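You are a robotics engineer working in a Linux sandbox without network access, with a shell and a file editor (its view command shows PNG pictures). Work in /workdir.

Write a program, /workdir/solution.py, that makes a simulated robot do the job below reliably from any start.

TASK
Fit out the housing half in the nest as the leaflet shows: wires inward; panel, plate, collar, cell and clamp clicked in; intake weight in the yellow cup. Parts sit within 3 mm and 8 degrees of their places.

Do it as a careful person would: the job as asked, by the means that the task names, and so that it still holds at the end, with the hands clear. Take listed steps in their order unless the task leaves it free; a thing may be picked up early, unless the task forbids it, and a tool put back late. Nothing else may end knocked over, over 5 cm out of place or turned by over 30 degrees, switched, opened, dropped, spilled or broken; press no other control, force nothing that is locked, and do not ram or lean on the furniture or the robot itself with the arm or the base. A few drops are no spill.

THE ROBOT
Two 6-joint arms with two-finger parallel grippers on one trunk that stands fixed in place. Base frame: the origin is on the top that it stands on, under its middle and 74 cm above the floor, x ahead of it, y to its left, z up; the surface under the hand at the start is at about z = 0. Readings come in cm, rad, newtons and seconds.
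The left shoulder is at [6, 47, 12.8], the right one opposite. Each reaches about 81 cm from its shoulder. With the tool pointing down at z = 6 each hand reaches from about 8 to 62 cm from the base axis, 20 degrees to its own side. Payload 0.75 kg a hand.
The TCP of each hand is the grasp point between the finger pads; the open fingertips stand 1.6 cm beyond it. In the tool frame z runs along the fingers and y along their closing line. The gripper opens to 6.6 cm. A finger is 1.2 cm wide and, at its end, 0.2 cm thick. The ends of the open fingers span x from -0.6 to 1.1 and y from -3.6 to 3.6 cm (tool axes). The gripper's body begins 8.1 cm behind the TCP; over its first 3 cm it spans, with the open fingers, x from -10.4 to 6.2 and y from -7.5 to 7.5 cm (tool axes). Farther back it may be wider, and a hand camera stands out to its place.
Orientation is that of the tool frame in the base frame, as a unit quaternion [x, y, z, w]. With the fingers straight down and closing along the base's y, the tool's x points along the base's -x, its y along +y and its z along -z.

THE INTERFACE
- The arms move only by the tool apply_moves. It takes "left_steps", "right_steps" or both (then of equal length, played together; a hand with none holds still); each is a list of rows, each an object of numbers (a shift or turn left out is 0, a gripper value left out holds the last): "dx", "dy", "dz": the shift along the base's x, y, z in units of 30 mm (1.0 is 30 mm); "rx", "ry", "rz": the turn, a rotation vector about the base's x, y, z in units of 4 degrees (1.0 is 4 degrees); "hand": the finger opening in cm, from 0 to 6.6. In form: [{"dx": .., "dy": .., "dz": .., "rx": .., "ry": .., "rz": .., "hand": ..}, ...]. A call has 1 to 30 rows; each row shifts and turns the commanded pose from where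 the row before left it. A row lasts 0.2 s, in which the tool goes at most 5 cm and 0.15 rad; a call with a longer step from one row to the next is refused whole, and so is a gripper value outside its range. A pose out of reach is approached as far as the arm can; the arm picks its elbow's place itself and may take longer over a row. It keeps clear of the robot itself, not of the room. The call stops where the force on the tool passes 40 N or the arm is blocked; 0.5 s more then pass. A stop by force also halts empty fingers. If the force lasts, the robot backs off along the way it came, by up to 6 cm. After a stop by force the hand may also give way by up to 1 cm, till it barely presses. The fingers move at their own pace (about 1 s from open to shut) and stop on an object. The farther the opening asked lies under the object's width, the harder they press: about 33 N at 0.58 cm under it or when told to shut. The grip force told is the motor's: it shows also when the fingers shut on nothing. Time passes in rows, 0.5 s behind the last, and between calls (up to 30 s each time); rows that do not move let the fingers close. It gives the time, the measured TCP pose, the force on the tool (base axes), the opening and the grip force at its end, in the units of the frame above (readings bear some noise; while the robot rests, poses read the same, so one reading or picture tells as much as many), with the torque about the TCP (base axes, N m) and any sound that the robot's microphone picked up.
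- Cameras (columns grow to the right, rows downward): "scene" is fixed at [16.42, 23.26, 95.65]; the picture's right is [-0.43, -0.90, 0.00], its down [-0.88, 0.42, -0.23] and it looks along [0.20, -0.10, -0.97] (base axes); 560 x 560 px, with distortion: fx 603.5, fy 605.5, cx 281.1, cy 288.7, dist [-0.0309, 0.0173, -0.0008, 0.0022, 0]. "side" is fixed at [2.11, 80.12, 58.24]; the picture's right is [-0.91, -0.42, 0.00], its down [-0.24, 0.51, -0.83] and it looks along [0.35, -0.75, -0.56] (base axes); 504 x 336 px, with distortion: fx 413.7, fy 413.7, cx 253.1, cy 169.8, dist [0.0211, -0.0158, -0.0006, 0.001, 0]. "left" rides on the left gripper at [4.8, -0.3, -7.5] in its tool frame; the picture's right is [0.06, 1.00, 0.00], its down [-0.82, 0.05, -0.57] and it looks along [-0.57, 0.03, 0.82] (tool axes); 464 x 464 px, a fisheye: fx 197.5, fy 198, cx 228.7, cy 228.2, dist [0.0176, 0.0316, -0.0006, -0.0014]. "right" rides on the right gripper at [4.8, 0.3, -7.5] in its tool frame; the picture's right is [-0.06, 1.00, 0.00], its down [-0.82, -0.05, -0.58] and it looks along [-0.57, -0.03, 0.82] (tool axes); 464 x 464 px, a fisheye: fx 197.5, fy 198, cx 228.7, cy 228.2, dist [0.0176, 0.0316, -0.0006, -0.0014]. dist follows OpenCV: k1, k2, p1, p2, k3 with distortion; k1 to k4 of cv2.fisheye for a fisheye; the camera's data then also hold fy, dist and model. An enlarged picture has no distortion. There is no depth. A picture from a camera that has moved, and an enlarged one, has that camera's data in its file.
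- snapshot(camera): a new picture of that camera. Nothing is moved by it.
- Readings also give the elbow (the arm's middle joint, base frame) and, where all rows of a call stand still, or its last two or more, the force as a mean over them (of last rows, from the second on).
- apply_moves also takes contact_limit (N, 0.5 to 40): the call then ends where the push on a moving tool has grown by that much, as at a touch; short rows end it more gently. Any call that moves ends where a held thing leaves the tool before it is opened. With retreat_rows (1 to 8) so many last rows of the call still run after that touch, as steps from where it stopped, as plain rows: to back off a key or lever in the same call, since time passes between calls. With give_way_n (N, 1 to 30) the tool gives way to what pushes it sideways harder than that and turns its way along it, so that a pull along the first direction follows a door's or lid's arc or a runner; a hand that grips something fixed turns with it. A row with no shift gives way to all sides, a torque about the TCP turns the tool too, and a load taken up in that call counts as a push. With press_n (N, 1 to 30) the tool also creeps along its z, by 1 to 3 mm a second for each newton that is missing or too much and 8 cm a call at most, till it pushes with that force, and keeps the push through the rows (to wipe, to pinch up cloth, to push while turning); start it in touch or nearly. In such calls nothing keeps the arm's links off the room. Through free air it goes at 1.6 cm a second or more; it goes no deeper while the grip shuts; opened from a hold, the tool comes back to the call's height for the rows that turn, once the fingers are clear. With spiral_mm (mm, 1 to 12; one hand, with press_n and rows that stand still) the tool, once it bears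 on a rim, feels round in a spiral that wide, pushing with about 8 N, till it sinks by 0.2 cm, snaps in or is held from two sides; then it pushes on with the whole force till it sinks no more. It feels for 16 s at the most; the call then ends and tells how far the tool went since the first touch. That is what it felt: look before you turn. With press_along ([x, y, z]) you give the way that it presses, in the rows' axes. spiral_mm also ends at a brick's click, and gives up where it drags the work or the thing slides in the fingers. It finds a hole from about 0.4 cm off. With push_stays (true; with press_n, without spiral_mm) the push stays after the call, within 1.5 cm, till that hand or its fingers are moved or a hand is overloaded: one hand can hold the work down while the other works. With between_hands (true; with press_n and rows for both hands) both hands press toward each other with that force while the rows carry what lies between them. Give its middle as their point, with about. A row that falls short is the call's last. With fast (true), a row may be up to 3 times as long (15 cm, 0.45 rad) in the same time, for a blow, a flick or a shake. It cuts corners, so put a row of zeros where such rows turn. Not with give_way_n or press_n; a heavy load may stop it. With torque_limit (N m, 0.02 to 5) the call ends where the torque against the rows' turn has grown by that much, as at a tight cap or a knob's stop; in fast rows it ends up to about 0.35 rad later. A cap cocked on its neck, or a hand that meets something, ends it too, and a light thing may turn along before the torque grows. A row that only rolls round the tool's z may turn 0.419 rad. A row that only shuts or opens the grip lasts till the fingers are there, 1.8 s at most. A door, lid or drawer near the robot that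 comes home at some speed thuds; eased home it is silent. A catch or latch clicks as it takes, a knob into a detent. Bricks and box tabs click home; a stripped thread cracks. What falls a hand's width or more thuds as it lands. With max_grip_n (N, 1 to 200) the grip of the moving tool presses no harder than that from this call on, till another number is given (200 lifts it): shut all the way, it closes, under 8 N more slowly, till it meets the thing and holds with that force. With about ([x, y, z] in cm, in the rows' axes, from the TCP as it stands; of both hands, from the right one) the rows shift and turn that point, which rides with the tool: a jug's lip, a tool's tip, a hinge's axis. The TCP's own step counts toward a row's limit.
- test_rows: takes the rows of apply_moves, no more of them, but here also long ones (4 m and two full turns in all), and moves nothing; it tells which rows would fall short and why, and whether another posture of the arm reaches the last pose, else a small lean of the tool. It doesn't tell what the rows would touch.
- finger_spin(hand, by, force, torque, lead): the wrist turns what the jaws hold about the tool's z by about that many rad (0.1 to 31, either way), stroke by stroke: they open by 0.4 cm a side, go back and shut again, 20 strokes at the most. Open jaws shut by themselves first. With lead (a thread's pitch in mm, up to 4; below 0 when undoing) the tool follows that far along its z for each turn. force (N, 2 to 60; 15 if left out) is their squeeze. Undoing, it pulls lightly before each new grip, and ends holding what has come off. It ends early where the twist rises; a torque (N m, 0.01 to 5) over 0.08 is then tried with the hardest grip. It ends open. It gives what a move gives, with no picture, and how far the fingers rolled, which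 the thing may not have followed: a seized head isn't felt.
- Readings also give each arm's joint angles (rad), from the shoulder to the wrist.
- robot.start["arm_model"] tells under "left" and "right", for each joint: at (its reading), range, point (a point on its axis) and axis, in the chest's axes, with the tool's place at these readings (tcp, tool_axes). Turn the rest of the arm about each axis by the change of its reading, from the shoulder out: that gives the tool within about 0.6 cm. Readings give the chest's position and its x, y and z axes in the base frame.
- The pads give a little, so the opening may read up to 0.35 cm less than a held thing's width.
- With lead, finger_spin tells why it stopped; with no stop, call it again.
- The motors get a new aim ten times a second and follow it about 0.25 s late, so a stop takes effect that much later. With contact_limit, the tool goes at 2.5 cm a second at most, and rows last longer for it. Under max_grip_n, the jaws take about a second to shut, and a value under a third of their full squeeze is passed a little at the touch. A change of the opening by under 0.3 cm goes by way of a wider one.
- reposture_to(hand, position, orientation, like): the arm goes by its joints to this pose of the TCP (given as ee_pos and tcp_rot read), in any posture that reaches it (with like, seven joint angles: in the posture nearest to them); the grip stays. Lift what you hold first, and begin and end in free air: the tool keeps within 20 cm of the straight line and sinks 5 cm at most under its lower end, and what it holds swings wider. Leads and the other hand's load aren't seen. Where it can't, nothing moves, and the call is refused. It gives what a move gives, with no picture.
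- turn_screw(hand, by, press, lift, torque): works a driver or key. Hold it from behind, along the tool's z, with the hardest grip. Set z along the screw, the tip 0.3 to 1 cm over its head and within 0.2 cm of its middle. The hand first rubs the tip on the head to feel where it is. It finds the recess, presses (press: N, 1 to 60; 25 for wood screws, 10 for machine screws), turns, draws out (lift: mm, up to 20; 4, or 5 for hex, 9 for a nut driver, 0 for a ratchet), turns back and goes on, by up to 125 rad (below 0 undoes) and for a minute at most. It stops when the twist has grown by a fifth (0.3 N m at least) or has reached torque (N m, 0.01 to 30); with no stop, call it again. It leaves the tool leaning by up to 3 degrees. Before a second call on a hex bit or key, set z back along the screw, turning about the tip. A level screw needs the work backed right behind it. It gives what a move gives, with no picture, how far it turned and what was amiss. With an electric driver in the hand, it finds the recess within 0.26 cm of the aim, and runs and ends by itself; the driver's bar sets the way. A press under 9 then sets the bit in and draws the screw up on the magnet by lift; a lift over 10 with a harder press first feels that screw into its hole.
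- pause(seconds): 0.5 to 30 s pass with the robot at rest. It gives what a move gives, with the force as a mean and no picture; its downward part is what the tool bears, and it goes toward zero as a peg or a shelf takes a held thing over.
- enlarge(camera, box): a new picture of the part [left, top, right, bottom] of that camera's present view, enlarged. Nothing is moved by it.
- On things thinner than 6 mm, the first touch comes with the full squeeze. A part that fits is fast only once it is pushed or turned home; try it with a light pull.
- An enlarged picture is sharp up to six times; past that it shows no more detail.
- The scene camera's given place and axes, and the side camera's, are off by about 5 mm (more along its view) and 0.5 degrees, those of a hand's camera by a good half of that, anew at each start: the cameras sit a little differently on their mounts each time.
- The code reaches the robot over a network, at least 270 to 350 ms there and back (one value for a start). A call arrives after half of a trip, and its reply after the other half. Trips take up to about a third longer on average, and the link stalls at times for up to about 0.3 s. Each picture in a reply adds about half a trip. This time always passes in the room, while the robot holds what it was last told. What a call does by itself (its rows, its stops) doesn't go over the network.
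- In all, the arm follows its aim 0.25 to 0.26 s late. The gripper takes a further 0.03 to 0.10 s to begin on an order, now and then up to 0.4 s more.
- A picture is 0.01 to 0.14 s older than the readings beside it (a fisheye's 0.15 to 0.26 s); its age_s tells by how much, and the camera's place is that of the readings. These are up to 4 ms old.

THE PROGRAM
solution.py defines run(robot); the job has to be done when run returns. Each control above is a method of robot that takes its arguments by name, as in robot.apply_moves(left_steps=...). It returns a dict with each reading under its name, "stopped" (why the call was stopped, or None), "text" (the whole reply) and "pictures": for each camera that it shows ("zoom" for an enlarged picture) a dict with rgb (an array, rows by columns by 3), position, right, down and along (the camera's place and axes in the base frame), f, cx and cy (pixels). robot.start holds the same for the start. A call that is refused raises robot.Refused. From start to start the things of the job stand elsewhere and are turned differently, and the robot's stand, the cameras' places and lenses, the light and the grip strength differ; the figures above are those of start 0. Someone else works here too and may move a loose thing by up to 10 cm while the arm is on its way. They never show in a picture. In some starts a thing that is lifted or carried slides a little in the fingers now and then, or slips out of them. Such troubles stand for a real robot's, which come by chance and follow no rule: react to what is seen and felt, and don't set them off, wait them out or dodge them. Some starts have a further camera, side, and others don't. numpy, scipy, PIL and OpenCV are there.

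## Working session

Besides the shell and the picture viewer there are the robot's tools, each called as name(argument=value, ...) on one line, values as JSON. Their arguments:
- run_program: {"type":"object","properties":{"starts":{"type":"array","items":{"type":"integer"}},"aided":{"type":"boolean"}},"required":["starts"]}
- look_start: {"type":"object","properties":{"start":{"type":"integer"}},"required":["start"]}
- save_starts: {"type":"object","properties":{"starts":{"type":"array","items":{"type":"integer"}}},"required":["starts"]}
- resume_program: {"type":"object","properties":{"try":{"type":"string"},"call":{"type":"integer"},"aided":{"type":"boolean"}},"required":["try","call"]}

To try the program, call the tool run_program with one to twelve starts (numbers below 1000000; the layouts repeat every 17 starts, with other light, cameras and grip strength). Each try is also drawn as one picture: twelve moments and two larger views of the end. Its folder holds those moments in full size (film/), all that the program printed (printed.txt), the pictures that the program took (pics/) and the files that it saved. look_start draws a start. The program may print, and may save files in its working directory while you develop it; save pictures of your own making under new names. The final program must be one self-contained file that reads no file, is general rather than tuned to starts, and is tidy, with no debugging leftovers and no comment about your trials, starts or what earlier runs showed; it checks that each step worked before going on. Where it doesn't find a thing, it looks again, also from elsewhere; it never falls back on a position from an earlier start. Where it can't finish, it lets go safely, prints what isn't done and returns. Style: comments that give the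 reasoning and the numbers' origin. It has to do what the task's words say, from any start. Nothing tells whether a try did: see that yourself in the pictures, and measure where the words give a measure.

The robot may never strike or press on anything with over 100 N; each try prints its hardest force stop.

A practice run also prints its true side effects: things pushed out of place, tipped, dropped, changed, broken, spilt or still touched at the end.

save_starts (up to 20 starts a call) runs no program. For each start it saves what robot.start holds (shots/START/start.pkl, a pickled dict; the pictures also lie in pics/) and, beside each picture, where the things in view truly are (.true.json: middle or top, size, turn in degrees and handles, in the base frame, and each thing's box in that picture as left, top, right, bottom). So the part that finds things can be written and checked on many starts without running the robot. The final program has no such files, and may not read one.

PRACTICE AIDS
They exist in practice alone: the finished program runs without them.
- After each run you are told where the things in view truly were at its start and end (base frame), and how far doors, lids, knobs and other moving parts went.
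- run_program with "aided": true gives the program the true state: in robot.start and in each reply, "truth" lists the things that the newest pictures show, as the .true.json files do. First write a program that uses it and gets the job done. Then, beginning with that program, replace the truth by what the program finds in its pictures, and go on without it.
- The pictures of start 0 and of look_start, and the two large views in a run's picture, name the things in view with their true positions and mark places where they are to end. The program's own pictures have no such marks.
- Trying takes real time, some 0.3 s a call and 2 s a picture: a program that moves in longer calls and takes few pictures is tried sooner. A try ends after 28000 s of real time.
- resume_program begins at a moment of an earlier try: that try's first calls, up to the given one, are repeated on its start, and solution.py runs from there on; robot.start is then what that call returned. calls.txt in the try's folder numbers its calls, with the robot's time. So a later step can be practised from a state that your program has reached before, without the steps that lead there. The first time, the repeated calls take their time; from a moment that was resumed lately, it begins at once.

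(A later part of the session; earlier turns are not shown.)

```bash
cd /workdir && ls && wc -l src/*.py dev/*.py
```

```text
L
R
S
build.py
dev
pics
runs
shots
solution.py
src
src_v1
src_v2
start0
tmp
    65 src/a_geom.py
   321 src/b_vision.py
   193 src/c_models.py
   231 src/d_arm.py
   248 src/e_look.py
   167 src/f_hands.py
   271 src/g_job.py
   108 dev/ba.py
    47 dev/cam.py
    51 dev/edge.py
    59 dev/fit_finger.py
    36 dev/fit_house.py
    24 dev/fit_nest.py
    18 dev/fit_nest2.py
  1496 dev/lib.py
    42 dev/m_house.py
    47 dev/m_nest.py
    39 dev/probe_lib.py
    45 dev/replay.py
    93 dev/tail.py
    25 dev/util.py
  3626 total
```

```bash
cd /workdir && cat src/a_geom.py src/b_vision.py
```

```text
from collections import Counter, namedtuple

import cv2
import numpy as np
from scipy.linalg import block_diag
from scipy.ndimage import gaussian_filter1d
from scipy.spatial import ConvexHull
from scipy.spatial.transform import Rotation


def unit(v):
    v = np.asarray(v, float)
    return v / (np.linalg.norm(v, axis=-1, keepdims=True) + 1e-12)


def frame(rotation=np.eye(3), place=(0, 0, 0)):
    pose = np.eye(4)
    pose[:3, :3], pose[:3, 3] = rotation, place
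    return pose


def shift(x=0, y=0, z=0):
    return frame(place=(x, y, z))


def turn(axis, degrees):
    return frame(Rotation.from_euler(axis, degrees, degrees=True).as_matrix())


def inv(pose):
    return frame(pose[:3, :3].T, -pose[:3, :3].T @ pose[:3, 3])


def put(pose, points):
    return np.asarray(points, float) @ pose[:3, :3].T + pose[:3, 3]


def twist(v):
    return frame(Rotation.from_rotvec(v[3:]).as_matrix(), v[:3])


def untwist(pose):
    return np.r_[pose[:3, 3], Rotation.from_matrix(pose[:3, :3]).as_rotvec()]


def step_between(a, b):
    """Shift and turn (about a's own origin, in the outer axes) that bring pose a to pose b."""
    return np.r_[b[:3, 3] - a[:3, 3], Rotation.from_matrix(b[:3, :3] @ a[:3, :3].T).as_rotvec()]


def stepped(pose, step):
    return frame(Rotation.from_rotvec(step[3:]).as_matrix() @ pose[:3, :3], pose[:3, 3] + step[:3])


def apart(a, b):
    """Distance (cm) and angle (degrees) between two poses."""
    step = step_between(a, b)
    return np.linalg.norm(step[:3]), np.degrees(np.linalg.norm(step[3:]))


def heading(pose):
    return np.degrees(np.arctan2(pose[1, 0], pose[0, 0]))


DOWN = turn('y', 180)


# ---------------------------------------------------------------- seeing
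# A thing is found by laying the edges of its model over the pictures. Each edge names a tint: a measure
# of colour that is greater on its inner side than on its outer side.
def blackness(rgb):
    """Black is dark and has no hue, while the mat is as dark but green, in the shade too. Red against blue counts
    less, for a warm or cool cast shifts it. Past 85, about where the mat lies, all is equally far from black."""
    red, green, blue = cv2.split(cv2.GaussianBlur(rgb, (0, 0), .7))
    grey = (red + green + blue) / 3
    return -np.minimum(np.hypot(250 * (green - grey), 55 * (red - blue)) / (grey + 15) + grey / 2, 85)


def mix(*weights):
    return lambda rgb: rgb @ np.float32(weights)


TINTS = dict(blue=mix(-1, 0, 1), brown=mix(1, -.5, -.5), yellow=mix(0, 1, -1), purple=mix(0, -1, 1), dark=mix(-.5, -.5, 0),
             white=lambda rgb: rgb.min(2), black=blackness)
Edges = namedtuple('Edges', 'points normals tints names')
# The things named may move together, by a twist in the frame `pivot` that has the covariance `spread`.
Freedom = namedtuple('Freedom', 'names pivot spread')
Match = namedtuple('Match', 'poses shares counts moves spreads')


class View:
    """A picture with its lens and the pose of its camera."""

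    def __init__(self, picture):
        self.rgb = picture['rgb']
        self.focal = np.array([picture['f'], picture.get('fy', picture['f'])])
        self.centre = np.array([picture['cx'], picture['cy']])
        self.dist = picture.get('dist')
        self.fisheye = picture.get('model') == 'fisheye'
        u, _, v = np.linalg.svd(np.column_stack([picture[k] for k in ('right', 'down', 'along')]))
        self.told = self.pose = frame(u @ v, picture['position'])
        self.hiders = []  # (model, pose) of things that only stand in the way
        self.channels = {}

    def channel(self, tint, blur=0):
        key = tint, round(blur, 1)
        if key not in self.channels:
            self.channels[key] = cv2.GaussianBlur(self.channel(tint), (0, 0), blur) if key[1] else TINTS[tint](np.float32(self.rgb))
        return self.channels[key]

    def project(self, points):
        seen, k = put(inv(self.pose), points), self.dist
        if self.fisheye:
            radius = np.hypot(seen[..., 0], seen[..., 1]) + 1e-9
            angle = np.arctan2(radius, seen[..., 2])
            flat = seen[..., :2] * (angle * np.polyval([*k[3::-1], 1], angle ** 2) / radius)[..., None]
        else:
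            flat = seen[..., :2] / np.maximum(seen[..., 2:], 1e-2)
            if k is not None:
                x, y = flat[..., 0], flat[..., 1]
                r2 = x * x + y * y
                gain = np.polyval([k[4], k[1], k[0], 1], r2)
                flat = np.stack([x * gain + 2 * k[2] * x * y + k[3] * (r2 + 2 * x * x),
                                 y * gain + 2 * k[3] * x * y + k[2] * (r2 + 2 * y * y)], -1)
        return flat * self.focal + self.centre

    def shows(self, pixels):
        inside = ((pixels > 4) & (pixels < np.array(self.rgb.shape[1::-1]) - 5)).all(-1)
        # A fisheye's picture is a disc that just fits the frame.
        return inside & (not self.fisheye or np.linalg.norm(pixels - self.centre, axis=-1) < .475 * len(self.rgb))

    def scale(self, points):
        """Pixels for a centimetre at these points."""
        return self.focal[0] / np.median(np.linalg.norm(np.atleast_2d(points) - self.pose[:3, 3], axis=1))


def sample(image, pixels):
    pixels = pixels.astype(np.float32)
    return cv2.remap(image, pixels[..., 0], pixels[..., 1], cv2.INTER_LINEAR, borderMode=cv2.BORDER_REPLICATE)


def along_path(path, eye, spacing, least):
    """Points on a path that look evenly spread from the eye, and its direction at each."""
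    legs = np.diff(path, axis=0)
    run = np.r_[0, np.cumsum(np.linalg.norm(np.cross(legs, unit(path[1:] - eye)), axis=1) + 1e-9)]
    count = max(int(run[-1] / spacing), least)
    at = (np.arange(count) + .5) * run[-1] / count
    leg = np.searchsorted(run, at) - 1
    return path[leg] + legs[leg] * ((at - run[leg]) / np.diff(run)[leg])[:, None], unit(legs[leg])


class Body:
    """A convex piece. With a tint, its outline is an edge where `keep` says so. It hides what is behind it
    (if it is hollow, only the edges of the nest)."""

    def __init__(self, corners, tint=None, keep=None, hollow=False):
        self.corners, self.tint, self.keep, self.hollow = np.asarray(corners, float), tint, keep, hollow
        self.planes = np.unique(ConvexHull(self.corners).equations.round(5), axis=0)
        self.middle = self.corners.mean(0)

    def edge(self, eye, spacing):
        rays = self.corners - eye
        ahead = unit(self.middle - eye)
        across = np.linalg.svd(ahead[None])[2][1:]
        flat = rays @ across.T / np.maximum(rays @ ahead, 1e-2)[:, None]
        rim = cv2.convexHull(np.float32(1000 * flat), returnPoints=False)[:, 0]
        points, tangent = along_path(self.corners[np.r_[rim, rim[0]]], eye, spacing, 8)
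        outward = unit(np.cross(tangent, points - eye))
        outward *= np.sign(((points - self.middle) * outward).sum(1))[:, None]
        return points, tangent, outward, self.keep(points) if self.keep else np.ones(len(points), bool)

    def crossed(self, points, eye, margin, first):
        """Which lines of sight pass through the body, from `first` cm in front of their point on."""
        height = points @ self.planes[:, :3].T + self.planes[:, 3] - margin
        slope = unit(eye - points) @ self.planes[:, :3].T + 1e-9
        meet = -height / slope
        enter = np.where(slope < 0, meet, first).max(1)
        leave = np.where(slope > 0, meet, np.inf).min(1)
        return (enter < leave) & (enter < np.linalg.norm(eye - points, axis=1))


class Line:
    """The edge of a flat top that faces `up`, with the drop on its right. It counts only where it faces away
    from the eye, for on the near side top and flank have the same colour; that of a `patch` counts all round."""

    def __init__(self, corners, tint, up=(0, 0, 1), patch=False):
        self.corners, self.tint, self.up, self.patch = np.asarray(corners, float), tint, up, patch

    def edge(self, eye, spacing):
        points, tangent = along_path(self.corners, eye, spacing, 2)
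        side, sight = unit(np.cross(tangent, self.up)), unit(points - eye)
        outward = unit(np.cross(tangent, sight))
        outward *= np.sign(((side if self.patch else side + self.up) * outward).sum(1))[:, None]
        # A patch lies in a recess, so it shows only from well in front.
        shown = sight @ self.up < -.5 if self.patch else ((side * sight).sum(1) > -.03) & (sight @ self.up < 0)
        return points, tangent, outward, shown


class Ring:
    """The edge of a band round the y axis of a cylinder; the band ends toward +y or -y, as `way` says."""

    def __init__(self, corners, tint, way):
        self.corners, self.tint, self.way = np.vstack([corners, corners[:1]]), tint, way

    def edge(self, eye, spacing):
        points, tangent = along_path(self.corners, eye, spacing, 8)
        facing = (unit(points * [1, 0, 1]) * unit(eye - points)).sum(1)
        return points, tangent, np.tile([0., self.way, 0], (len(points), 1)), facing > .3


def edges_of(view, poses, spacing):
    """The edges that a view should show of the things at these poses, about `spacing` pixels apart."""
    eye, found = view.pose[:3, 3], []
    for name, pose in poses.items():
        local_eye = put(inv(pose), eye)
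        for piece in MODELS[name]:
            if piece.tint:
                distance = np.linalg.norm(piece.corners - local_eye, axis=1).mean()
                points, tangent, outward, keep = piece.edge(local_eye, spacing * distance / view.focal[0])
                found.append((put(pose, points[keep]), tangent[keep] @ pose[:3, :3].T, outward[keep] @ pose[:3, :3].T,
                              *(np.full(keep.sum(), label) for label in (piece.tint, name, id(piece)))))
    found = [np.concatenate(column) for column in zip(*found)]
    # An edge seen nearly end-on has no clear direction in the picture.
    keep = view.shows(view.project(found[0])) & (np.abs((unit(found[0] - eye) * found[1]).sum(1)) < .97)
    points, tangent, outward, tints, names, owner = (column[keep] for column in found)
    pixels, keep = view.project(points), np.ones(len(points), bool)
    normals = unit((view.project(points + .01 * tangent) - pixels)[:, ::-1] * [1, -1])
    normals *= np.sign((normals * (view.project(points + .01 * outward) - pixels)).sum(1))[:, None]
    for name, model, pose in [(n, MODELS[n], p) for n, p in poses.items()] + [('', *hider) for hider in view.hiders]:
        local, local_eye, own = put(inv(pose), points), put(inv(pose), eye), names == name
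        for body in model:
            if isinstance(body, Body):
                # Pieces of one colour melt into one outline, whichever is in front.
                melts = own & (tints == body.tint)
                for which, margin, first in ((melts, -.01, -9), (own & ~melts, -.01, .1), (~own, .08, .3)):
                    which = which & keep & (names == 'nest' if body.hollow else owner != id(body))
                    if which.any():
                        keep[which] = ~body.crossed(local[which], local_eye, margin, first)
    return Edges(points[keep], normals[keep], tints[keep], names[keep])


def nearest_steps(view, edges, reach):
    """For each edge point, the best step in its tint within `reach` pixels across it, and a weight."""
    blur = max(1, reach / 6)
    across = np.arange(-reach - 3 * blur, reach + 3 * blur + .01, .5)
    pixels, normals = view.project(edges.points), edges.normals
    profile = np.zeros((len(pixels), len(across)), np.float32)
    for tint in set(edges.tints):
        own = edges.tints == tint
        line = pixels[own, None] + across[:, None] * normals[own, None]
        for aside in (-1.2, 0, 1.2):
            profile[own] += sample(view.channel(tint), line + aside * normals[own, None, ::-1] * [1, -1]) / 3
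    fall = -2 * gaussian_filter1d(profile, 2 * blur, axis=1, order=1)
    before, here, after = fall[:, :-2], fall[:, 1:-1], fall[:, 2:]
    peaks = (here > before) & (here >= after) & (np.abs(across[1:-1]) <= reach)
    score = np.where(peaks, here * np.exp(-.5 * (across[1:-1] / reach) ** 2), 0)
    best = np.arange(len(pixels)), score.argmax(1)
    curve = np.minimum(before[best] - 2 * here[best] + after[best], -1e-6)
    offset = across[1:-1][best[1]] + .5 * np.clip(.5 * (before[best] - after[best]) / curve, -1, 1)
    # The grain makes falls of up to about 2 grey levels a pixel.
    weight = np.clip((np.where(score[best] > 0, here[best], 0) * blur - 2) / 5, 0, 1)
    return pixels + normals * offset[:, None], weight


def evidence(view, poses, pivot, moves, grain):
    """How well the view shows these things after each of many moves (twists in the frame `pivot`, about
    `grain` cm apart): the sum of the steps across their edges, and the number of edge points."""
    width = max(1, grain * view.scale([pose[:3, 3] for pose in poses.values()]))
    edges = edges_of(view, poses, 1.5 * width)
    turns = Rotation.from_rotvec(moves[:, 3:]).as_matrix()
    score, stride = np.zeros(len(moves)), len(edges.points) // 300 + 1
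    for tint in set(edges.tints[::stride]):
        own = np.flatnonzero(edges.tints[::stride] == tint) * stride
        image = view.channel(tint, .5 * width)
        local = put(inv(pivot), edges.points[own])
        pixels = view.project(put(pivot, local @ turns.transpose(0, 2, 1) + moves[:, None, :3]))
        aside = .8 * width * edges.normals[own]
        # Clipped, so that many fair edges count for more than a few glaring ones.
        score += np.clip(sample(image, pixels - aside) - sample(image, pixels + aside), -25, 25).sum(1)
    return score, len(edges.points[::stride])


def search(view, poses, pivot, moves, grain):
    """The best of these moves; none, if the view would show next to nothing of the things."""
    score, count = evidence(view, poses, pivot, moves, grain)
    return moves[score.argmax()] * (count >= 5)


def hunt(views, name, guesses, shifts, grain):
    """Guesses at a thing's pose, each after the shift (in the first camera's axes) that suits the views best,
    in the order of their merit. Dividing by the root of the count is fair to long and short outlines."""
    axes, ranked = views[0].pose[:3, :3], []
    for guess in guesses:
        scores, counts = zip(*(evidence(view, {name: guess}, frame(axes), shifts, grain) for view in views))
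        score = np.sum(scores, axis=0) / np.sqrt(sum(counts) + 1)
        ranked.append((score.max(), shift(*axes @ shifts[score.argmax(), :3]) @ guess))
    return [pose for _, pose in sorted(ranked, key=lambda entry: -entry[0])]


def lattice(spans, steps):
    """All twists within +-spans, at these steps."""
    axes = [np.arange(-round(span / step), round(span / step) + 1) * step for span, step in zip(spans, steps)]
    return np.stack(np.meshgrid(*axes), -1).reshape(-1, 6)


def fit(views, poses, freedoms, reaches, moves=None):
    """Move the things, as their freedoms allow, till their edges lie on those of the views. `reaches` are the
    ever shorter distances (cm) at which edges are sought. A thing's share is that of its edges that agree."""
    def placed(moves):
        now = dict(poses)
        for (names, pivot, _), move in zip(freedoms, moves):
            now.update({name: pivot @ twist(move) @ inv(pivot) @ now[name] for name in names})
        return now

    moves = np.zeros((len(freedoms), 6)) if moves is None else np.array(moves)
    stiffness = block_diag(*(np.linalg.inv(freedom.spread) for freedom in freedoms))
    for reach in reaches:
        then, marks = placed(moves), []
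        for view in views:
            edges = edges_of(view, then, 4)
            if len(edges.points):
                scale = view.scale(edges.points)
                pixels = np.clip(reach * scale, 2, 30)
                marks.append((view, edges, scale, pixels, *nearest_steps(view, edges, pixels)))
        for _ in range(3):
            now, information, pull = placed(moves), stiffness.copy(), stiffness @ moves.ravel()
            agreeing, expected = Counter(), Counter()
            for view, edges, scale, pixels, hits, weight in marks:
                points = edges.points.copy()
                for name in poses:
                    points[edges.names == name] = put(now[name] @ inv(then[name]), points[edges.names == name])
                miss, *nudged = (((view.project(points + d) - hits) * edges.normals).sum(1) for d in 1e-3 * np.eye(4, 3, -1))
                rise = (np.transpose(nudged) - miss[:, None]) / 1e-3
                slope = np.hstack([part @ pivot[:3, :3] * np.isin(edges.names, list(names))[:, None]
                                   for names, pivot, _ in freedoms for part in (rise, np.cross(points - pivot[:3, 3], rise))])
                # Edges are good to half a pixel, models to 0.2 mm; neighbours on an edge err together.
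                noise = max(np.hypot(.5, .02 * scale), pixels / 3)
                trust = .3 * weight / (1 + (miss / noise) ** 2) ** 2 / noise ** 2
                information += slope.T * trust @ slope
                pull += slope.T @ (trust * miss)
                agreeing.update(edges.names[(weight > .2) & (np.abs(miss) < np.hypot(1, .05 * scale))])
                expected.update(edges.names)
            moves = moves - np.linalg.solve(information, pull).reshape(-1, 6)
    spread = np.linalg.inv(information)
    return Match(placed(moves), {name: agreeing[name] / max(expected[name], 1) for name in poses}, agreeing, moves,
                 [spread[i:i + 6, i:i + 6] for i in range(0, len(spread), 6)])


def fit_best(views, name, guesses, spread, reaches):
    """One thing's pose and share, from the guess that ends best: most edges that agree, and few that do not.
    The spread is about the thing's own origin, in the outer axes."""
    matches = [fit(views, {name: pose}, [Freedom([name], shift(*pose[:3, 3]), spread)], reaches) for pose in guesses]
    best = max(matches, key=lambda match: match.counts[name] * match.shares[name] ** 2)
    return best.poses[name], best.shares[name]


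def spread_of(cm, degrees):
    return np.diag(np.r_[np.broadcast_to(cm, 3), np.radians(np.broadcast_to(degrees, 3))] ** 2)


def spots(view, tint, shape, height, area, cell, turns, most):
    """The likeliest level poses, best first, of a flat shape that stands out in a tint at this height.
    `shape` lists polygons, each with 1 (solid) or 0 (a hole); `area` is (x0, x1, y0, y1)."""
    xs, ys = np.arange(area[0], area[1], cell), np.arange(area[2], area[3], cell)
    plan = np.stack(np.broadcast_arrays(xs[None], ys[:, None], height), -1)
    pixels = view.project(plan)
    image = sample(view.channel(tint, .4 * cell * view.scale(plan[len(ys) // 2, len(xs) // 2])), pixels)
    half = int(max(np.linalg.norm(polygon, axis=1).max() for polygon, _ in shape) / cell) + 5
    best, best_turn = np.full(image.shape, -np.inf), np.zeros(image.shape)
    for degrees in turns:
        mask = np.zeros((2 * half + 1,) * 2, np.uint8)
        for polygon, solid in shape:
            cv2.fillPoly(mask, [np.int32(16 * (np.array(polygon) @ turn('z', degrees)[:2, :2].T / cell + half))], solid, shift=4)
        band = cv2.dilate(mask, np.ones((7, 7), np.uint8)) - mask
        inner, outer = (cv2.filter2D(image, -1, np.float32(part / part.sum())) for part in (mask, band))
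        # Contrast over the unevenness within and around: a stray bright thing then scores low.
        uneven = sum(cv2.filter2D(image ** 2, -1, np.float32(part / part.sum())) for part in (mask, band)) - inner ** 2 - outer ** 2
        score = (inner - outer) / np.sqrt(np.maximum(uneven, 0) + 25)
        best_turn[score > best], best = degrees, np.maximum(score, best)
    best[~view.shows(pixels)] = -np.inf
    found = []
    for _ in range(most):
        row, column = np.unravel_index(best.argmax(), best.shape)
        found.append(shift(xs[column], ys[row], height) @ turn('z', best_turn[row, column]))
        best[np.hypot(xs - xs[column], (ys - ys[row])[:, None]) < .5 * half * cell] = -np.inf
    return found
```

```bash
cd /workdir && cat src/c_models.py src/d_arm.py
```

```text
# ---------------------------------------------------------------- the things
# All sizes are in cm, measured in close-up pictures. The nest's frame has its origin on the axis of
# the seated housing's barrel, at the height of its rim; y runs along the barrel toward the panel's
# slot and x away from the handle. Each part's own frame is turned like the nest's once it is seated.
TABLE, BOARD = -3, -2


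def box(x0, x1, y0, y1, z0, z1):
    return np.array([[x, y, z] for x in (x0, x1) for y in (y0, y1) for z in (z0, z1)], float)


def rectangle(x0, x1, y0, y1):
    return [(x0, y0), (x1, y0), (x1, y1), (x0, y1)]


def rings(axis, *levels, middle=(0, 0, 0), count=24):
    """Circles round an axis, one for each (place on the axis, radius)."""
    angle = np.arange(count) * 2 * np.pi / count
    circles = [np.column_stack([np.full(count, at), r * np.cos(angle), r * np.sin(angle)]) for at, r in levels]
    return np.roll(np.vstack(circles), axis, 1) + middle


def oval(y, wide, high, angles=np.arange(48) * 7.5):
    """The barrel's cross-section, a superellipse of power 2.5."""
    c, s = np.cos(np.radians(angles)), np.sin(np.radians(angles))
    r = (np.abs(c) ** 2.5 + np.abs(s) ** 2.5) ** -.4
    return np.column_stack([wide * r * c, np.full(len(r), y), high * r * s])


def rounded(corners, radii):
    """A polygon with its corners rounded."""
    corners, path = np.array(corners, float), []
    for i, (corner, radius) in enumerate(zip(corners, radii)):
        a, b = unit(corners[i - 1] - corner), unit(corners[(i + 1) % len(corners)] - corner)
        half = np.arccos(a @ b) / 2
        centre = corner + unit(a + b) * radius / np.sin(half)
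        first, last = (corner + way * radius / np.tan(half) - centre for way in (a, b))
        path += [centre + radius * unit((1 - t) * first + t * last) for t in np.linspace(0, 1, 8 if radius else 1)]
    return path


def wall(path, top=0., thick=.19):
    """Both edges of a thin wall's top."""
    line = np.column_stack([path, np.full(len(path), top)])
    legs = unit(np.diff(line, axis=0))
    aside = np.cross(unit(np.vstack([legs[:1], legs[1:] + legs[:-1], legs[-1:]])), [0, 0, thick / 2])
    return [Line(line + aside, 'white'), Line((line - aside)[::-1], 'white')]


def cradle_boxes():
    """The cradles on the tray: saddles with a horn at each end for the round parts, slots for the ovals."""
    boxes = [box(9.6, 12.8, y - .15, y + .15, BOARD, -1) for y in (-10.05, -8.95, 8.9, 10)]
    for x0, x1, y, top in ((9.6, 12.8, 3.6, -.3), (9.6, 12.8, -.6, -.3), (5.2, 7.2, 5.5, -.6), (5.2, 7.2, 2, -.6)):
        boxes += [box(*xs, y - .28, y + .28, BOARD, z) for xs, z in (((x0, x1), -1.25), ((x0, x0 + .3), top), ((x1 - .3, x1), top))]
    return boxes + [box(8, 9.2, *ys, BOARD, z) for ys, z in (((-7.4, -4.2), -1.25), ((-7.4, -7.1), -.6), ((-4.5, -4.2), -.6))]


def nest_model():
    # The blue stops are chamfered toward the housing: each has a foot and a narrower top.
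    stops = [((3.2, 4.2, 4, 7), (.3, 0, 0, 0)), ((3.2, 4.2, -8, -5), (.3, 0, 0, 0)),
             ((-1.18, 1.18, 10.1, 11.16), (0, 0, .3, 0)), ((-1.18, 1.18, -11.16, -10.11), (0, 0, 0, -.3)),
             ((-4.18, -3.19, -3.58, -1.24), (0, -.3, 0, 0)), ((-16.08, -15.06, 4, 8), (0, -.3, 0, 0))]
    model = [Body(np.vstack([box(*foot, BOARD, -1.07), box(*np.add(foot, chamfer), -1, -.54)]), 'blue')
             for foot, chamfer in stops]
    model += [Body(box(*pad, BOARD, -1.48), 'blue') for pad in ((-5.96, -4.61, 6.44, 8.75), (-14.65, -13.71, 2.62, 8.77))]
    model += [Body(box(*side, BOARD, -1.16), 'yellow', lambda p: p[:, 1] < -12.6)
              for side in ((-7.61, -7.24, -15.76, -12.4), (-4.73, -4.36, -15.76, -12.4), (-7.61, -4.36, -15.76, -15.39))]
    model += [Body(box(-7.55, -4.42, -15.7, -12.3, BOARD, -1.7), 'yellow', lambda p: p[:, 1] > 0)]
    model += [Body(rings(2, (BOARD, .36), (-1.72, .36), middle=(x, y, 0), count=12), 'white')
              for x in (-15.2, 3.31, 18.23) for y in (-15.81, 11.2)]
    model += [Body(piece) for piece in cradle_boxes()]
    tray = [Line([[x, y, BOARD] for x in xs], 'black') for xs, y in (((4.5, 19), -16.76), ((19, 4.5), 12.17))]
    return model + tray + [Line([[x, y, BOARD] for x, y in BOARD_RIM + BOARD_RIM[:1]], 'brown')]


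def housing_model():
    model = [Line([[3.276, -1.2, 0], [3.276, 7.96, 0]], 'white')]
    for x, y0, y1 in ((3.01, -10, -1.4), (3.01, 8.16, 9.6), (-3.01, -10, -7.3), (-3.01, -4.3, .1)):
        model += wall([[x, y0], [x, y1]])
    for x in (-2.92, 2.92):                                                             # the rim's four ends
        model += [Line([[x + .17, 10.28, 0], [x - .17, 10.28, 0]], 'white'), Line([[x - .17, -10, 0], [x + .17, -10, 0]], 'white')]
    model += wall(HANDLE) + wall(HANDLE_HOLE + HANDLE_HOLE[:1])
    for side in (-1, 1):
        model += wall([[side * 1.43, -2.17], [side * 1.43, 4.52]], -.29, .12)           # the pump's box
        model += wall([[-3.4, -5.72 + side * 1.31], [-1.85, -5.72 + side * 1.31]], 0, .1)  # the collar's seat
    model += wall([[-12.68, 6.1], [-12.68, 9.1]], -.4, .1) + wall([[-7.1, 5.9], [-7.1, 8.8]], -.4, .1)
    model += wall([[-12.6, 7.14], [-7.2, 7.14]], -.625, .1)                             # the cell's pocket
    for y in (-9.929, -9.124, 9.024, 9.9):                                              # the ribs of both slots
        arc = oval(y, 2.8, 1.52, np.arange(202, 340, 7.5))
        model += [Line(arc - [0, .06, 0], 'white'), Line((arc + [0, .06, 0])[::-1], 'white')]
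    holes = ((2.396, 8.625), (-2.39, 8.625), (2.242, -.32), (2.288, -8.5), (-2.297, -8.5), (-3.79, 7.177),
             (-3.596, 1.187), (-14.08, 8.273), (-13.782, 2.178))
    model += [Body(rings(2, (-.2, .097), (-.19, .097), middle=(x, y, 0), count=10), 'dark') for x, y in holes]
    shell = (np.vstack([oval(y, 3.1, 2, np.arange(180, 361, 15)) for y in (-10, 9.9)]),
             box(-15, -3, 5.8, 9.5, -1.6, 0), box(-13, -3, .4, 2.2, -1.2, 0), box(-15, -13.3, 2, 6, -1.4, 0))
    return model + [Body(corners, hollow=True) for corners in shell]


def clamp_model():
    """A U: its back, two legs, and two shoulders that round its inside. Shadow blurs the edge of its feet."""
    sections = [[(-1.8, 1.27), (-1.8, 1.45), (-1.65, 1.6), (1.65, 1.6), (1.8, 1.45), (1.8, 1.27)]]
    for side in (-1, 1):
        sections += [np.multiply(rectangle(1.55, 1.8, -.9, 1.45), [side, 1]), np.multiply([(1.6, -.1), (.5, 1.35), (1.6, 1.35)], [side, 1])]
    return [Body([(x, y, z) for x, z in section for y in (-.8, .8)], 'black', lambda p: p[:, 2] > -.85) for section in sections]


def finger_model(side):
    """A finger of the shut gripper in the tool's frame: its wedge, and the linkage behind it, which only hides."""
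    wedge = ((1.6, (.1, 1.1), (.01, .16)), (-3, (-.61, 2.04), (.01, 2.09)))
    linkage = ((-3, (-1, 2.1), (.1, 2.2)), (-3.5, (-1, 2.1), (0, 3.1)), (-8, (-1, 2.2), (0, 3)))
    return [Body([[x, side * y, z] for z, xs, ys in levels for x in xs for y in ys], tint, lambda p: p[:, 2] > -.8)
            for levels, tint in ((wedge, 'dark'), (linkage, None))]


BOARD_RIM = [(4.24, -16.76), (4.24, 12.17), (-16.12, 12.17), (-16.12, -16.76)]
HANDLE = rounded([[-3.2, 8.82], [-14.894, 9.583], [-14.894, 1.06], [-3.2, .322]], [0, .41, 2.72, 0])
HANDLE_HOLE = rounded([[-4.209, 1.799], [-4.209, 5.658], [-13.562, 6.064], [-13.562, 2.203]], [1.23, 1.45, 1.14, 2.08])
MODELS = dict(
    nest=nest_model(),
    housing=housing_model(),
    finger=finger_model(1),
    thumb=finger_model(-1),
    palm=[Body(box(-10.4, 2, -7.5, 7.5, -11, -7.4))],
    cell=[Body(rings(0, (-2.52, .62), (-2.42, .715), (2.42, .715), (2.52, .62)), 'purple')],
    # The motor's steel mirrors what is round it, so only the white head and its black seal have sure edges.
    # The start of the blue tube, off the axis, shows how the pump is rolled.
    pump=[Body(rings(1, (-1.83, 1), (-1.6, 1.23), (4.1, 1.23)), 'white', lambda p: p[:, 1] < 1),
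          Ring(rings(1, (-1.03, 1.25)), 'dark', -1), Ring(rings(1, (-.86, 1.25)), 'dark', 1),
          Body(rings(1, (-5.3, .45), (-3.5, .57), (-1.9, .3), count=8)),
          Body(rings(1, (-3.4, .3), (-2.82, .3), middle=(.63, 0, .4), count=12), 'blue', lambda p: p[:, 1] > -3.35)],
    collar=[Body(rings(0, (-.85, 1.226), (.61, 1.226)), 'white'), Body(rings(0, (.61, 1.358), (.86, 1.358)), 'white')],
    clamp=clamp_model(),
    weight=[Body(rings(1, *[(.72 * np.sin(a), .72 * np.cos(a)) for a in np.linspace(-1.4, 1.4, 9)], count=16), 'white'),
            Body(rings(1, (.5, .33), (1.45, .3), count=12), 'white', lambda p: p[:, 1] < 1.4)],
    # The green board and the yellow ring tell which face of an oval has the wires.
    panel=[Body(np.vstack([oval(y, 2.82, 1.71) for y in (-.285, .285)]), 'white'),
           Line([(x, -.3, z) for x, z in rectangle(-1.1, 2.1, -1, 1.2) + [(-1.1, -1)]], 'dark', (0, -1, 0), True)],
    plate=[Body(np.vstack([oval(y, 2.82, 1.71) for y in (-.233, .233)]), 'white'),
           Line(rings(1, (.25, 1.25)), 'yellow', (0, 1, 0), True)],
    # Only to keep clear of: the board with the tray, the leaflet that leans behind it, and the other kit.
    room=[Body(box(*size)) for size in ((-16.12, 19.2, -16.76, 12.17, TABLE, BOARD), (19.5, 22, -50, 35, TABLE, 4),
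                                        (22, 45, -50, 35, TABLE, 25), (-14, 19, -50, -20, TABLE, 4.5))])
# The tray is screwed on beside the nest; its cradles hold the wired parts like this.
CRADLES = dict(cell=shift(6.21, 3.79, -.51) @ turn('z', -90), pump=shift(11.2), collar=shift(8.76, -5.8),
               weight=shift(5.19, -14.125, -1.255), panel=shift(11.24, 9.455, -.03), plate=shift(11.2, -9.49))
# The places that the leaflet shows, in the housing's frame (the weight's is in the nest's).
PLACES = dict(housing=shift(), cell=shift(-9.9, 8.2, -.5), pump=shift(), collar=shift(-2.44, -5.76), clamp=shift(0, 1.3),
              weight=shift(-6, -14.1, -1.27), panel=shift(0, 9.46), plate=shift(0, -9.52))
# Outlines from above, to spot things in a wide picture.
SHAPES = dict(nest=('brown', [(BOARD_RIM, 1)]),
              housing=('white', [(rectangle(-3.1, 3.1, -10, 9.9), 1), (HANDLE, 1), (HANDLE_HOLE, 0)]),
              clamp=('black', [(rectangle(-1.8, 1.8, -.8, .8), 1)]))


def attitudes(z, y, x):
    """All turns about z, then y, then x by the listed degrees."""
    return [turn('ZYX', (a, b, c)) for a in z for b in y for c in x]


# How a part may be turned after a fall of a few centimetres, from level at the heading that it had.
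# Wires and tubes keep a part from swinging right round; a round part's roll does not show.
ATTITUDES = dict(cell=attitudes(range(-80, 91, 10), range(-30, 31, 10), [0]),
                 pump=attitudes(range(-140, 141, 10), [0], range(-30, 31, 10)),
                 collar=attitudes(range(-90, 91, 15), range(-90, 91, 15), [0]),
                 clamp=attitudes(range(-84, 91, 12), (-20, 0, 20), range(-110, 111, 22)),
                 weight=attitudes(range(-60, 61, 10), [0], range(-30, 31, 15)),
                 panel=attitudes(range(-72, 73, 12), (-20, 0, 20), range(-120, 121, 15)))
ATTITUDES['plate'] = ATTITUDES['panel']


def relief(things):
    """How high these things stand over each 2 mm square of the table, out to 50 cm from the nest's origin."""
    heights, pieces = np.full((500, 500), TABLE, np.float32), []
    for name, pose in dict(things, room=np.eye(4)).items():
        for piece in MODELS[name]:
            corners = put(pose, piece.corners)
            # The housing's floor is at least 1.2 cm under its rim.
            pieces.append((corners[:, 2].max() - 1.2 * (isinstance(piece, Body) and piece.hollow), corners, piece))
    for top, corners, piece in sorted(pieces, key=lambda entry: entry[0]):
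        outline = np.int32(16 * (corners[:, :2] / .2 + 250))
        if isinstance(piece, Body):
            cv2.fillConvexPoly(heights, cv2.convexHull(outline), top, shift=4)
        else:
            cv2.polylines(heights, [outline], False, top, shift=4)
    return heights


def height_over(heights, points):
    """The least height of these points over a relief."""
    columns, rows = np.clip(np.round(points[:, :2] / .2).astype(int) + 250, 0, 499).T
    return (points[:, 2] - heights[rows, columns]).min()


# ---------------------------------------------------------------- moving
class Trouble(Exception):
    """A step did not work out."""


JOINTS = [0, 1, 3, 4, 5, 6]  # the readings list seven angles; the third is a dummy
# Half the dead band that friction gives each joint (rad), from slow sweeps to and fro. A wobble of
# this size that dies away leaves every joint in the middle of its band, where it no longer creeps.
PLAY = np.array([4, 16, -18, 6, 9, 4]) * 1e-3
# How stiff each joint is (N m / rad), from the lag of the joints against the force while pressing.
STIFFNESS = np.array([150, 265, 230, 20, 37, 10])


class Arm:
    """One arm. Its readings are some degrees off, so it keeps an estimate of that error (an offset for
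    each joint and one for the tool) that every look improves; all poses here are in the nest's frame."""

    def __init__(self, robot, side):
        self.robot, self.side = robot, side
        self.model = robot.start['arm_model'][side]
        self.chest_axes = np.transpose(robot.start['chest axes'])
        self.note(robot.start)
        self.aim = self.read.copy()
        # How far the tool rests from its command, and the variance of that in units of one landing's scatter.
        self.sag, self.sag_doubt = np.zeros(6), 9.
        self.told_mount = inv(self.read) @ View(robot.start['pictures'][side]).told
        self.mount = self.told_mount
        self.base = np.eye(4)
        self.error = np.zeros(12)
        self.doubt = np.diag(np.r_[np.radians([1, 1.5, 1.5, 3, 3, 3]), .6, .6, .6, np.radians([1, 1, 1])] ** 2)
        self.held = self.width = None       # the name of the thing in the hand, and its width between the pads
        self.gripped = self.in_hand = None  # its pose in the tool's frame: as taken, and as last seen
        self.goal = None                    # where it is to be set down, if not in its place
        self.snapped = False                # whether a snap was heard since it was taken

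    def note(self, reply):
        own = {key[len(self.side) + 1:]: value for key, value in reply.items() if key.startswith(self.side)}
        self.read = frame(Rotation.from_quat(own['tcp_rot']).as_matrix(), own['ee_pos'])
        self.angles = np.array(own['joint angles'])[JOINTS]
        self.gap, self.force = own['finger_gap'], np.array(own['ft_force'])

    def chain(self, angles):
        """The tool's pose (up to a fixed shift) and its Jacobian at these joint angles."""
        pose, axes = frame(self.chest_axes), []
        for joint, angle in zip(JOINTS, angles):
            axis, point = unit(self.model['axis'][joint]), np.array(self.model['point'][joint])
            axes.append((pose[:3, :3] @ axis, put(pose, point)))
            pose = pose @ shift(*point) @ twist(np.r_[0, 0, 0, axis * (angle - self.model['at'][joint])]) @ shift(*-point)
        tool = pose @ frame(np.transpose(self.model['tool_axes']), self.model['tcp'])
        return tool, np.array([np.r_[np.cross(axis, tool[:3, 3] - point), axis] for axis, point in axes]).T

    def effect(self, angles):
        """How the twelve errors move the tool."""
        return np.hstack([self.chain(angles)[1], np.eye(6)])

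    @property
    def pose(self):
        return self.base @ stepped(self.read, self.effect(self.angles) @ self.error)

    def is_at(self, pose, within):
        step = step_between(self.pose @ TIP, pose @ TIP)
        return np.linalg.norm(step * [1, 1, .5, 3, 3, 3]) < within

    def grips(self):
        """The pads give, so the opening may read up to 0.35 cm under the thing's width."""
        return max(self.width - .45, .15) < self.gap < self.width + .35

    def hiders(self):
        parts = dict(finger_poses(self.pose, self.gap), palm=self.pose)
        return [(MODELS[name], pose) for name, pose in parts.items()]

    def solve(self, pose):
        """The joint angles and the reading with which the tool is truly at this pose, and how far it falls short."""
        angles, offset = self.angles, step_between(self.chain(self.angles)[0], self.read)
        for _ in range(40):
            reading = stepped(inv(self.base) @ pose, -self.effect(angles) @ self.error)
            tool, jacobian = self.chain(angles)
            short = step_between(stepped(tool, offset), reading)
            step = np.linalg.solve(jacobian, short)
            angles = angles + step / max(1, np.abs(step).max() / .2)
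            if np.abs(step).max() < 1e-4:
                break
        return (angles + np.pi) % (2 * np.pi) - np.pi, reading, np.linalg.norm(short)

    def reaches(self, pose):
        """With a tenth of a radian to spare in each joint; twice that in the elbow, which goes soft when straight."""
        angles, _, short = self.solve(pose)
        low, high = np.array(self.model['range'])[JOINTS].T
        return short < .1 and ((angles > low + [.1, .1, .2, .1, .1, .1]) & (angles < high - .1)).all()

    def aim_for(self, pose):
        """The command that brings the tool truly to this pose, and the arm's Jacobian there."""
        angles, reading, _ = self.solve(pose)
        return stepped(reading, self.sag), self.chain(angles)[1]

    def learn(self, pose, spread):
        """A Kalman step: the tool was seen at this pose, with this covariance (base axes, prior included)."""
        effect = self.effect(self.angles)
        prior = effect @ self.doubt @ effect.T
        gain = self.doubt @ effect.T @ np.linalg.inv(prior)
        self.doubt = self.doubt - gain @ (prior - spread) @ gain.T
        for _ in range(2):
            self.error = self.error + gain @ step_between(inv(self.base) @ self.pose, inv(self.base) @ pose)

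    def rows(self, aims, gap):
        steps = [step_between(a, b) for a, b in zip([self.aim] + aims, aims)]
        rows = [dict(zip(('dx', 'dy', 'dz', 'rx', 'ry', 'rz'), [*step[:3] / 3, *np.degrees(step[3:]) / 4])) for step in steps]
        if gap is not None:
            rows[0]['hand'] = float(np.clip(gap, 0, 6.6))
        return rows

    def move(self, *goals, **options):
        """The wrist cannot roll all the way round, so a wide roll goes by a pose that has it half done."""
        legs, start, roll = [], self.pose, self.angles[5]
        for goal in goals:
            end = self.solve(goal)[0][5]
            if abs(end - roll) > 2:
                half = frame(goal[:3, :3], (start[:3, 3] + goal[:3, 3]) / 2)
                legs.append(half @ turn('z', np.degrees(self.solve(half)[0][5] - (roll + end) / 2)))
            legs.append(goal)
            start, roll = goal, end
        move({self: legs}, **options)

    def press(self, goal, newtons, rows=10):
        """Push straight down toward a pose with about this force. The soft arm would skid outward under it,
        so the command leads by as much as the joints will give."""
        aim, jacobian = self.aim_for(goal)
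        step = step_between(self.aim, stepped(aim, jacobian @ (jacobian[2] * -newtons / 100 / STIFFNESS)))
        aims = [stepped(self.aim, step * (row + 1) / rows + play(jacobian) * .6 * (-1) ** (row // 2)) for row in range(rows)]
        ease = [stepped(self.aim, step), stepped(self.aim, step), stepped(aim, step_between(aim, stepped(self.aim, step)) / 2), aim]
        drive({self: aims + ease})

    def fingers(self, gap, **options):
        drive({self: [self.aim] * 2}, gap, **options)

    def picture(self, box=None):
        """A view of the hand's camera; it also tells where the tool was read at that moment."""
        view = take(self.robot, self.side, box)
        self.read = view.told @ inv(self.told_mount)
        view.pose, view.hiders = self.pose @ self.mount, self.hiders()
        return view


def finger_poses(tool, gap):
    return dict(finger=tool @ shift(y=gap / 2), thumb=tool @ shift(y=-gap / 2))


def play(jacobian):
    """The tool's step that takes every joint to the edge of its dead band. The bands grow with the load,
    that is with how far the arm is stretched out (the shoulder's lever, in cm)."""
    return jacobian @ PLAY * np.clip((abs(jacobian[2, 1]) / 52) ** 1.5, .85, 1.35)


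def drive(routes, gap=None, **options):
    """Command one arm or both through their poses, one a row."""
    lead = next(iter(routes))
    for first in range(0, len(routes[lead]), 30):
        steps = {arm.side + '_steps': arm.rows(aims[first:first + 30], gap) for arm, aims in routes.items()}
        reply = lead.robot.apply_moves(**steps, **options)
        cut_short = reply['stopped'] or 'out of reach' in reply['text'] and 'a pose is out of reach'
        for arm, aims in routes.items():
            before = arm.read
            arm.note(reply)
            arm.snapped |= 'snap' in reply['text']
            arm.aim = stepped(arm.read, arm.sag) if cut_short else aims[:first + 30][-1]
            # The error drifts as the arm moves: about 1 mm and 0.2 degrees in 3 cm.
            cm, degrees = apart(before, arm.read)
            arm.sag_doubt += (cm / 5) ** 2 + (degrees / 15) ** 2 + .03
            arm.doubt[6:, 6:] += spread_of(np.sqrt(.003 + .004 * cm + .001 * degrees), np.sqrt(.03 + .01 * cm + .004 * degrees))
        if cut_short:
            raise Trouble(cut_short)


def move(goals, speed=10, wobble=0., **options):
    """Bring each arm straight from goal to goal at `speed` cm/s; with `wobble`, shake the friction out at the end."""
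    routes = {arm: [arm.aim] for arm in goals}
    for leg in zip(*goals.values()):
        aimed = {arm: arm.aim_for(goal) for arm, goal in zip(goals, leg)}
        steps = {arm: step_between(routes[arm][-1], aim) for arm, (aim, _) in aimed.items()}
        # A row may turn 0.15 rad; at the top speed of 15 cm/s, counting 22 cm for a radian keeps it under that.
        rows = int(max(max(np.linalg.norm(step[:3]), 22 * np.linalg.norm(step[3:])) for step in steps.values()) / (.2 * speed)) + 1
        for arm, step in steps.items():
            routes[arm] += [stepped(routes[arm][-1], step * (row + 1) / rows) for row in range(rows)]
    if wobble:
        for arm, (aim, jacobian) in aimed.items():
            routes[arm] += [stepped(aim, play(jacobian) * wobble * size) for size in np.repeat(np.linspace(1, 0, 9) * (-1) ** np.arange(9), 2)]
    drive({arm: aims[1:] for arm, aims in routes.items()}, **options)
    if wobble:
        for arm in goals:
            gain = arm.sag_doubt / (arm.sag_doubt + 1)
            arm.sag, arm.sag_doubt = arm.sag + gain * (step_between(arm.read, arm.aim) - arm.sag), gain


def settle(goals, within=.15):
    """Let each arm come to rest at its pose in free air, `within` cm sideways and twice that in height.
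    A landing scatters by about 0.8 mm, so it may take several. One that stays far off has met something."""
    sags = {arm: arm.sag for arm in goals}
    for landing, wobble in enumerate((1.3, 1.2, 1.1, 1.1, 1.2, 1.1, 1.1, 1.1)):
        if goals:
            move({arm: [goal] for arm, goal in goals.items()}, speed=4, wobble=wobble)
            goals = {arm: goal for arm, goal in goals.items() if not arm.is_at(goal, within)}
        for arm in goals:
            if landing and np.linalg.norm((arm.sag - sags[arm])[:3]) > .7:
                arm.sag = sags[arm]
                raise Trouble(f'the {arm.side} hand has met something')


def take(robot, camera, box=None):
    if box is None:
        return View(robot.snapshot(camera=camera)['pictures'][camera])
    return View(robot.enlarge(camera=camera, box=box)['pictures']['zoom'])


def box_round(view, point, radius):
    """The square of a view that shows this much (cm) round a point; past six times, enlarging adds nothing."""
    size = np.array(view.rgb.shape[1::-1])
    half = int(np.clip(radius * view.scale(point), size.min() / 12, size.min() / 3))
    middle = np.clip(view.project(point), half, size - half).astype(int)
    return [int(v) for v in (*middle - half, *middle + half)]


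# The middle of the fingertips' ends in the tool's frame.
TIP = shift(.3, 0, 1.6)


def hand(x, y, z, yaw=0, lean=0):
    """The tool's pose with the fingertips at this point, pointing down. With no yaw they close along y and the
    camera is on the -x side; `lean` tips them toward the camera, which then looks more steeply down."""
    return shift(x, y, z) @ turn('z', yaw) @ turn('y', lean) @ DOWN @ inv(TIP)
```

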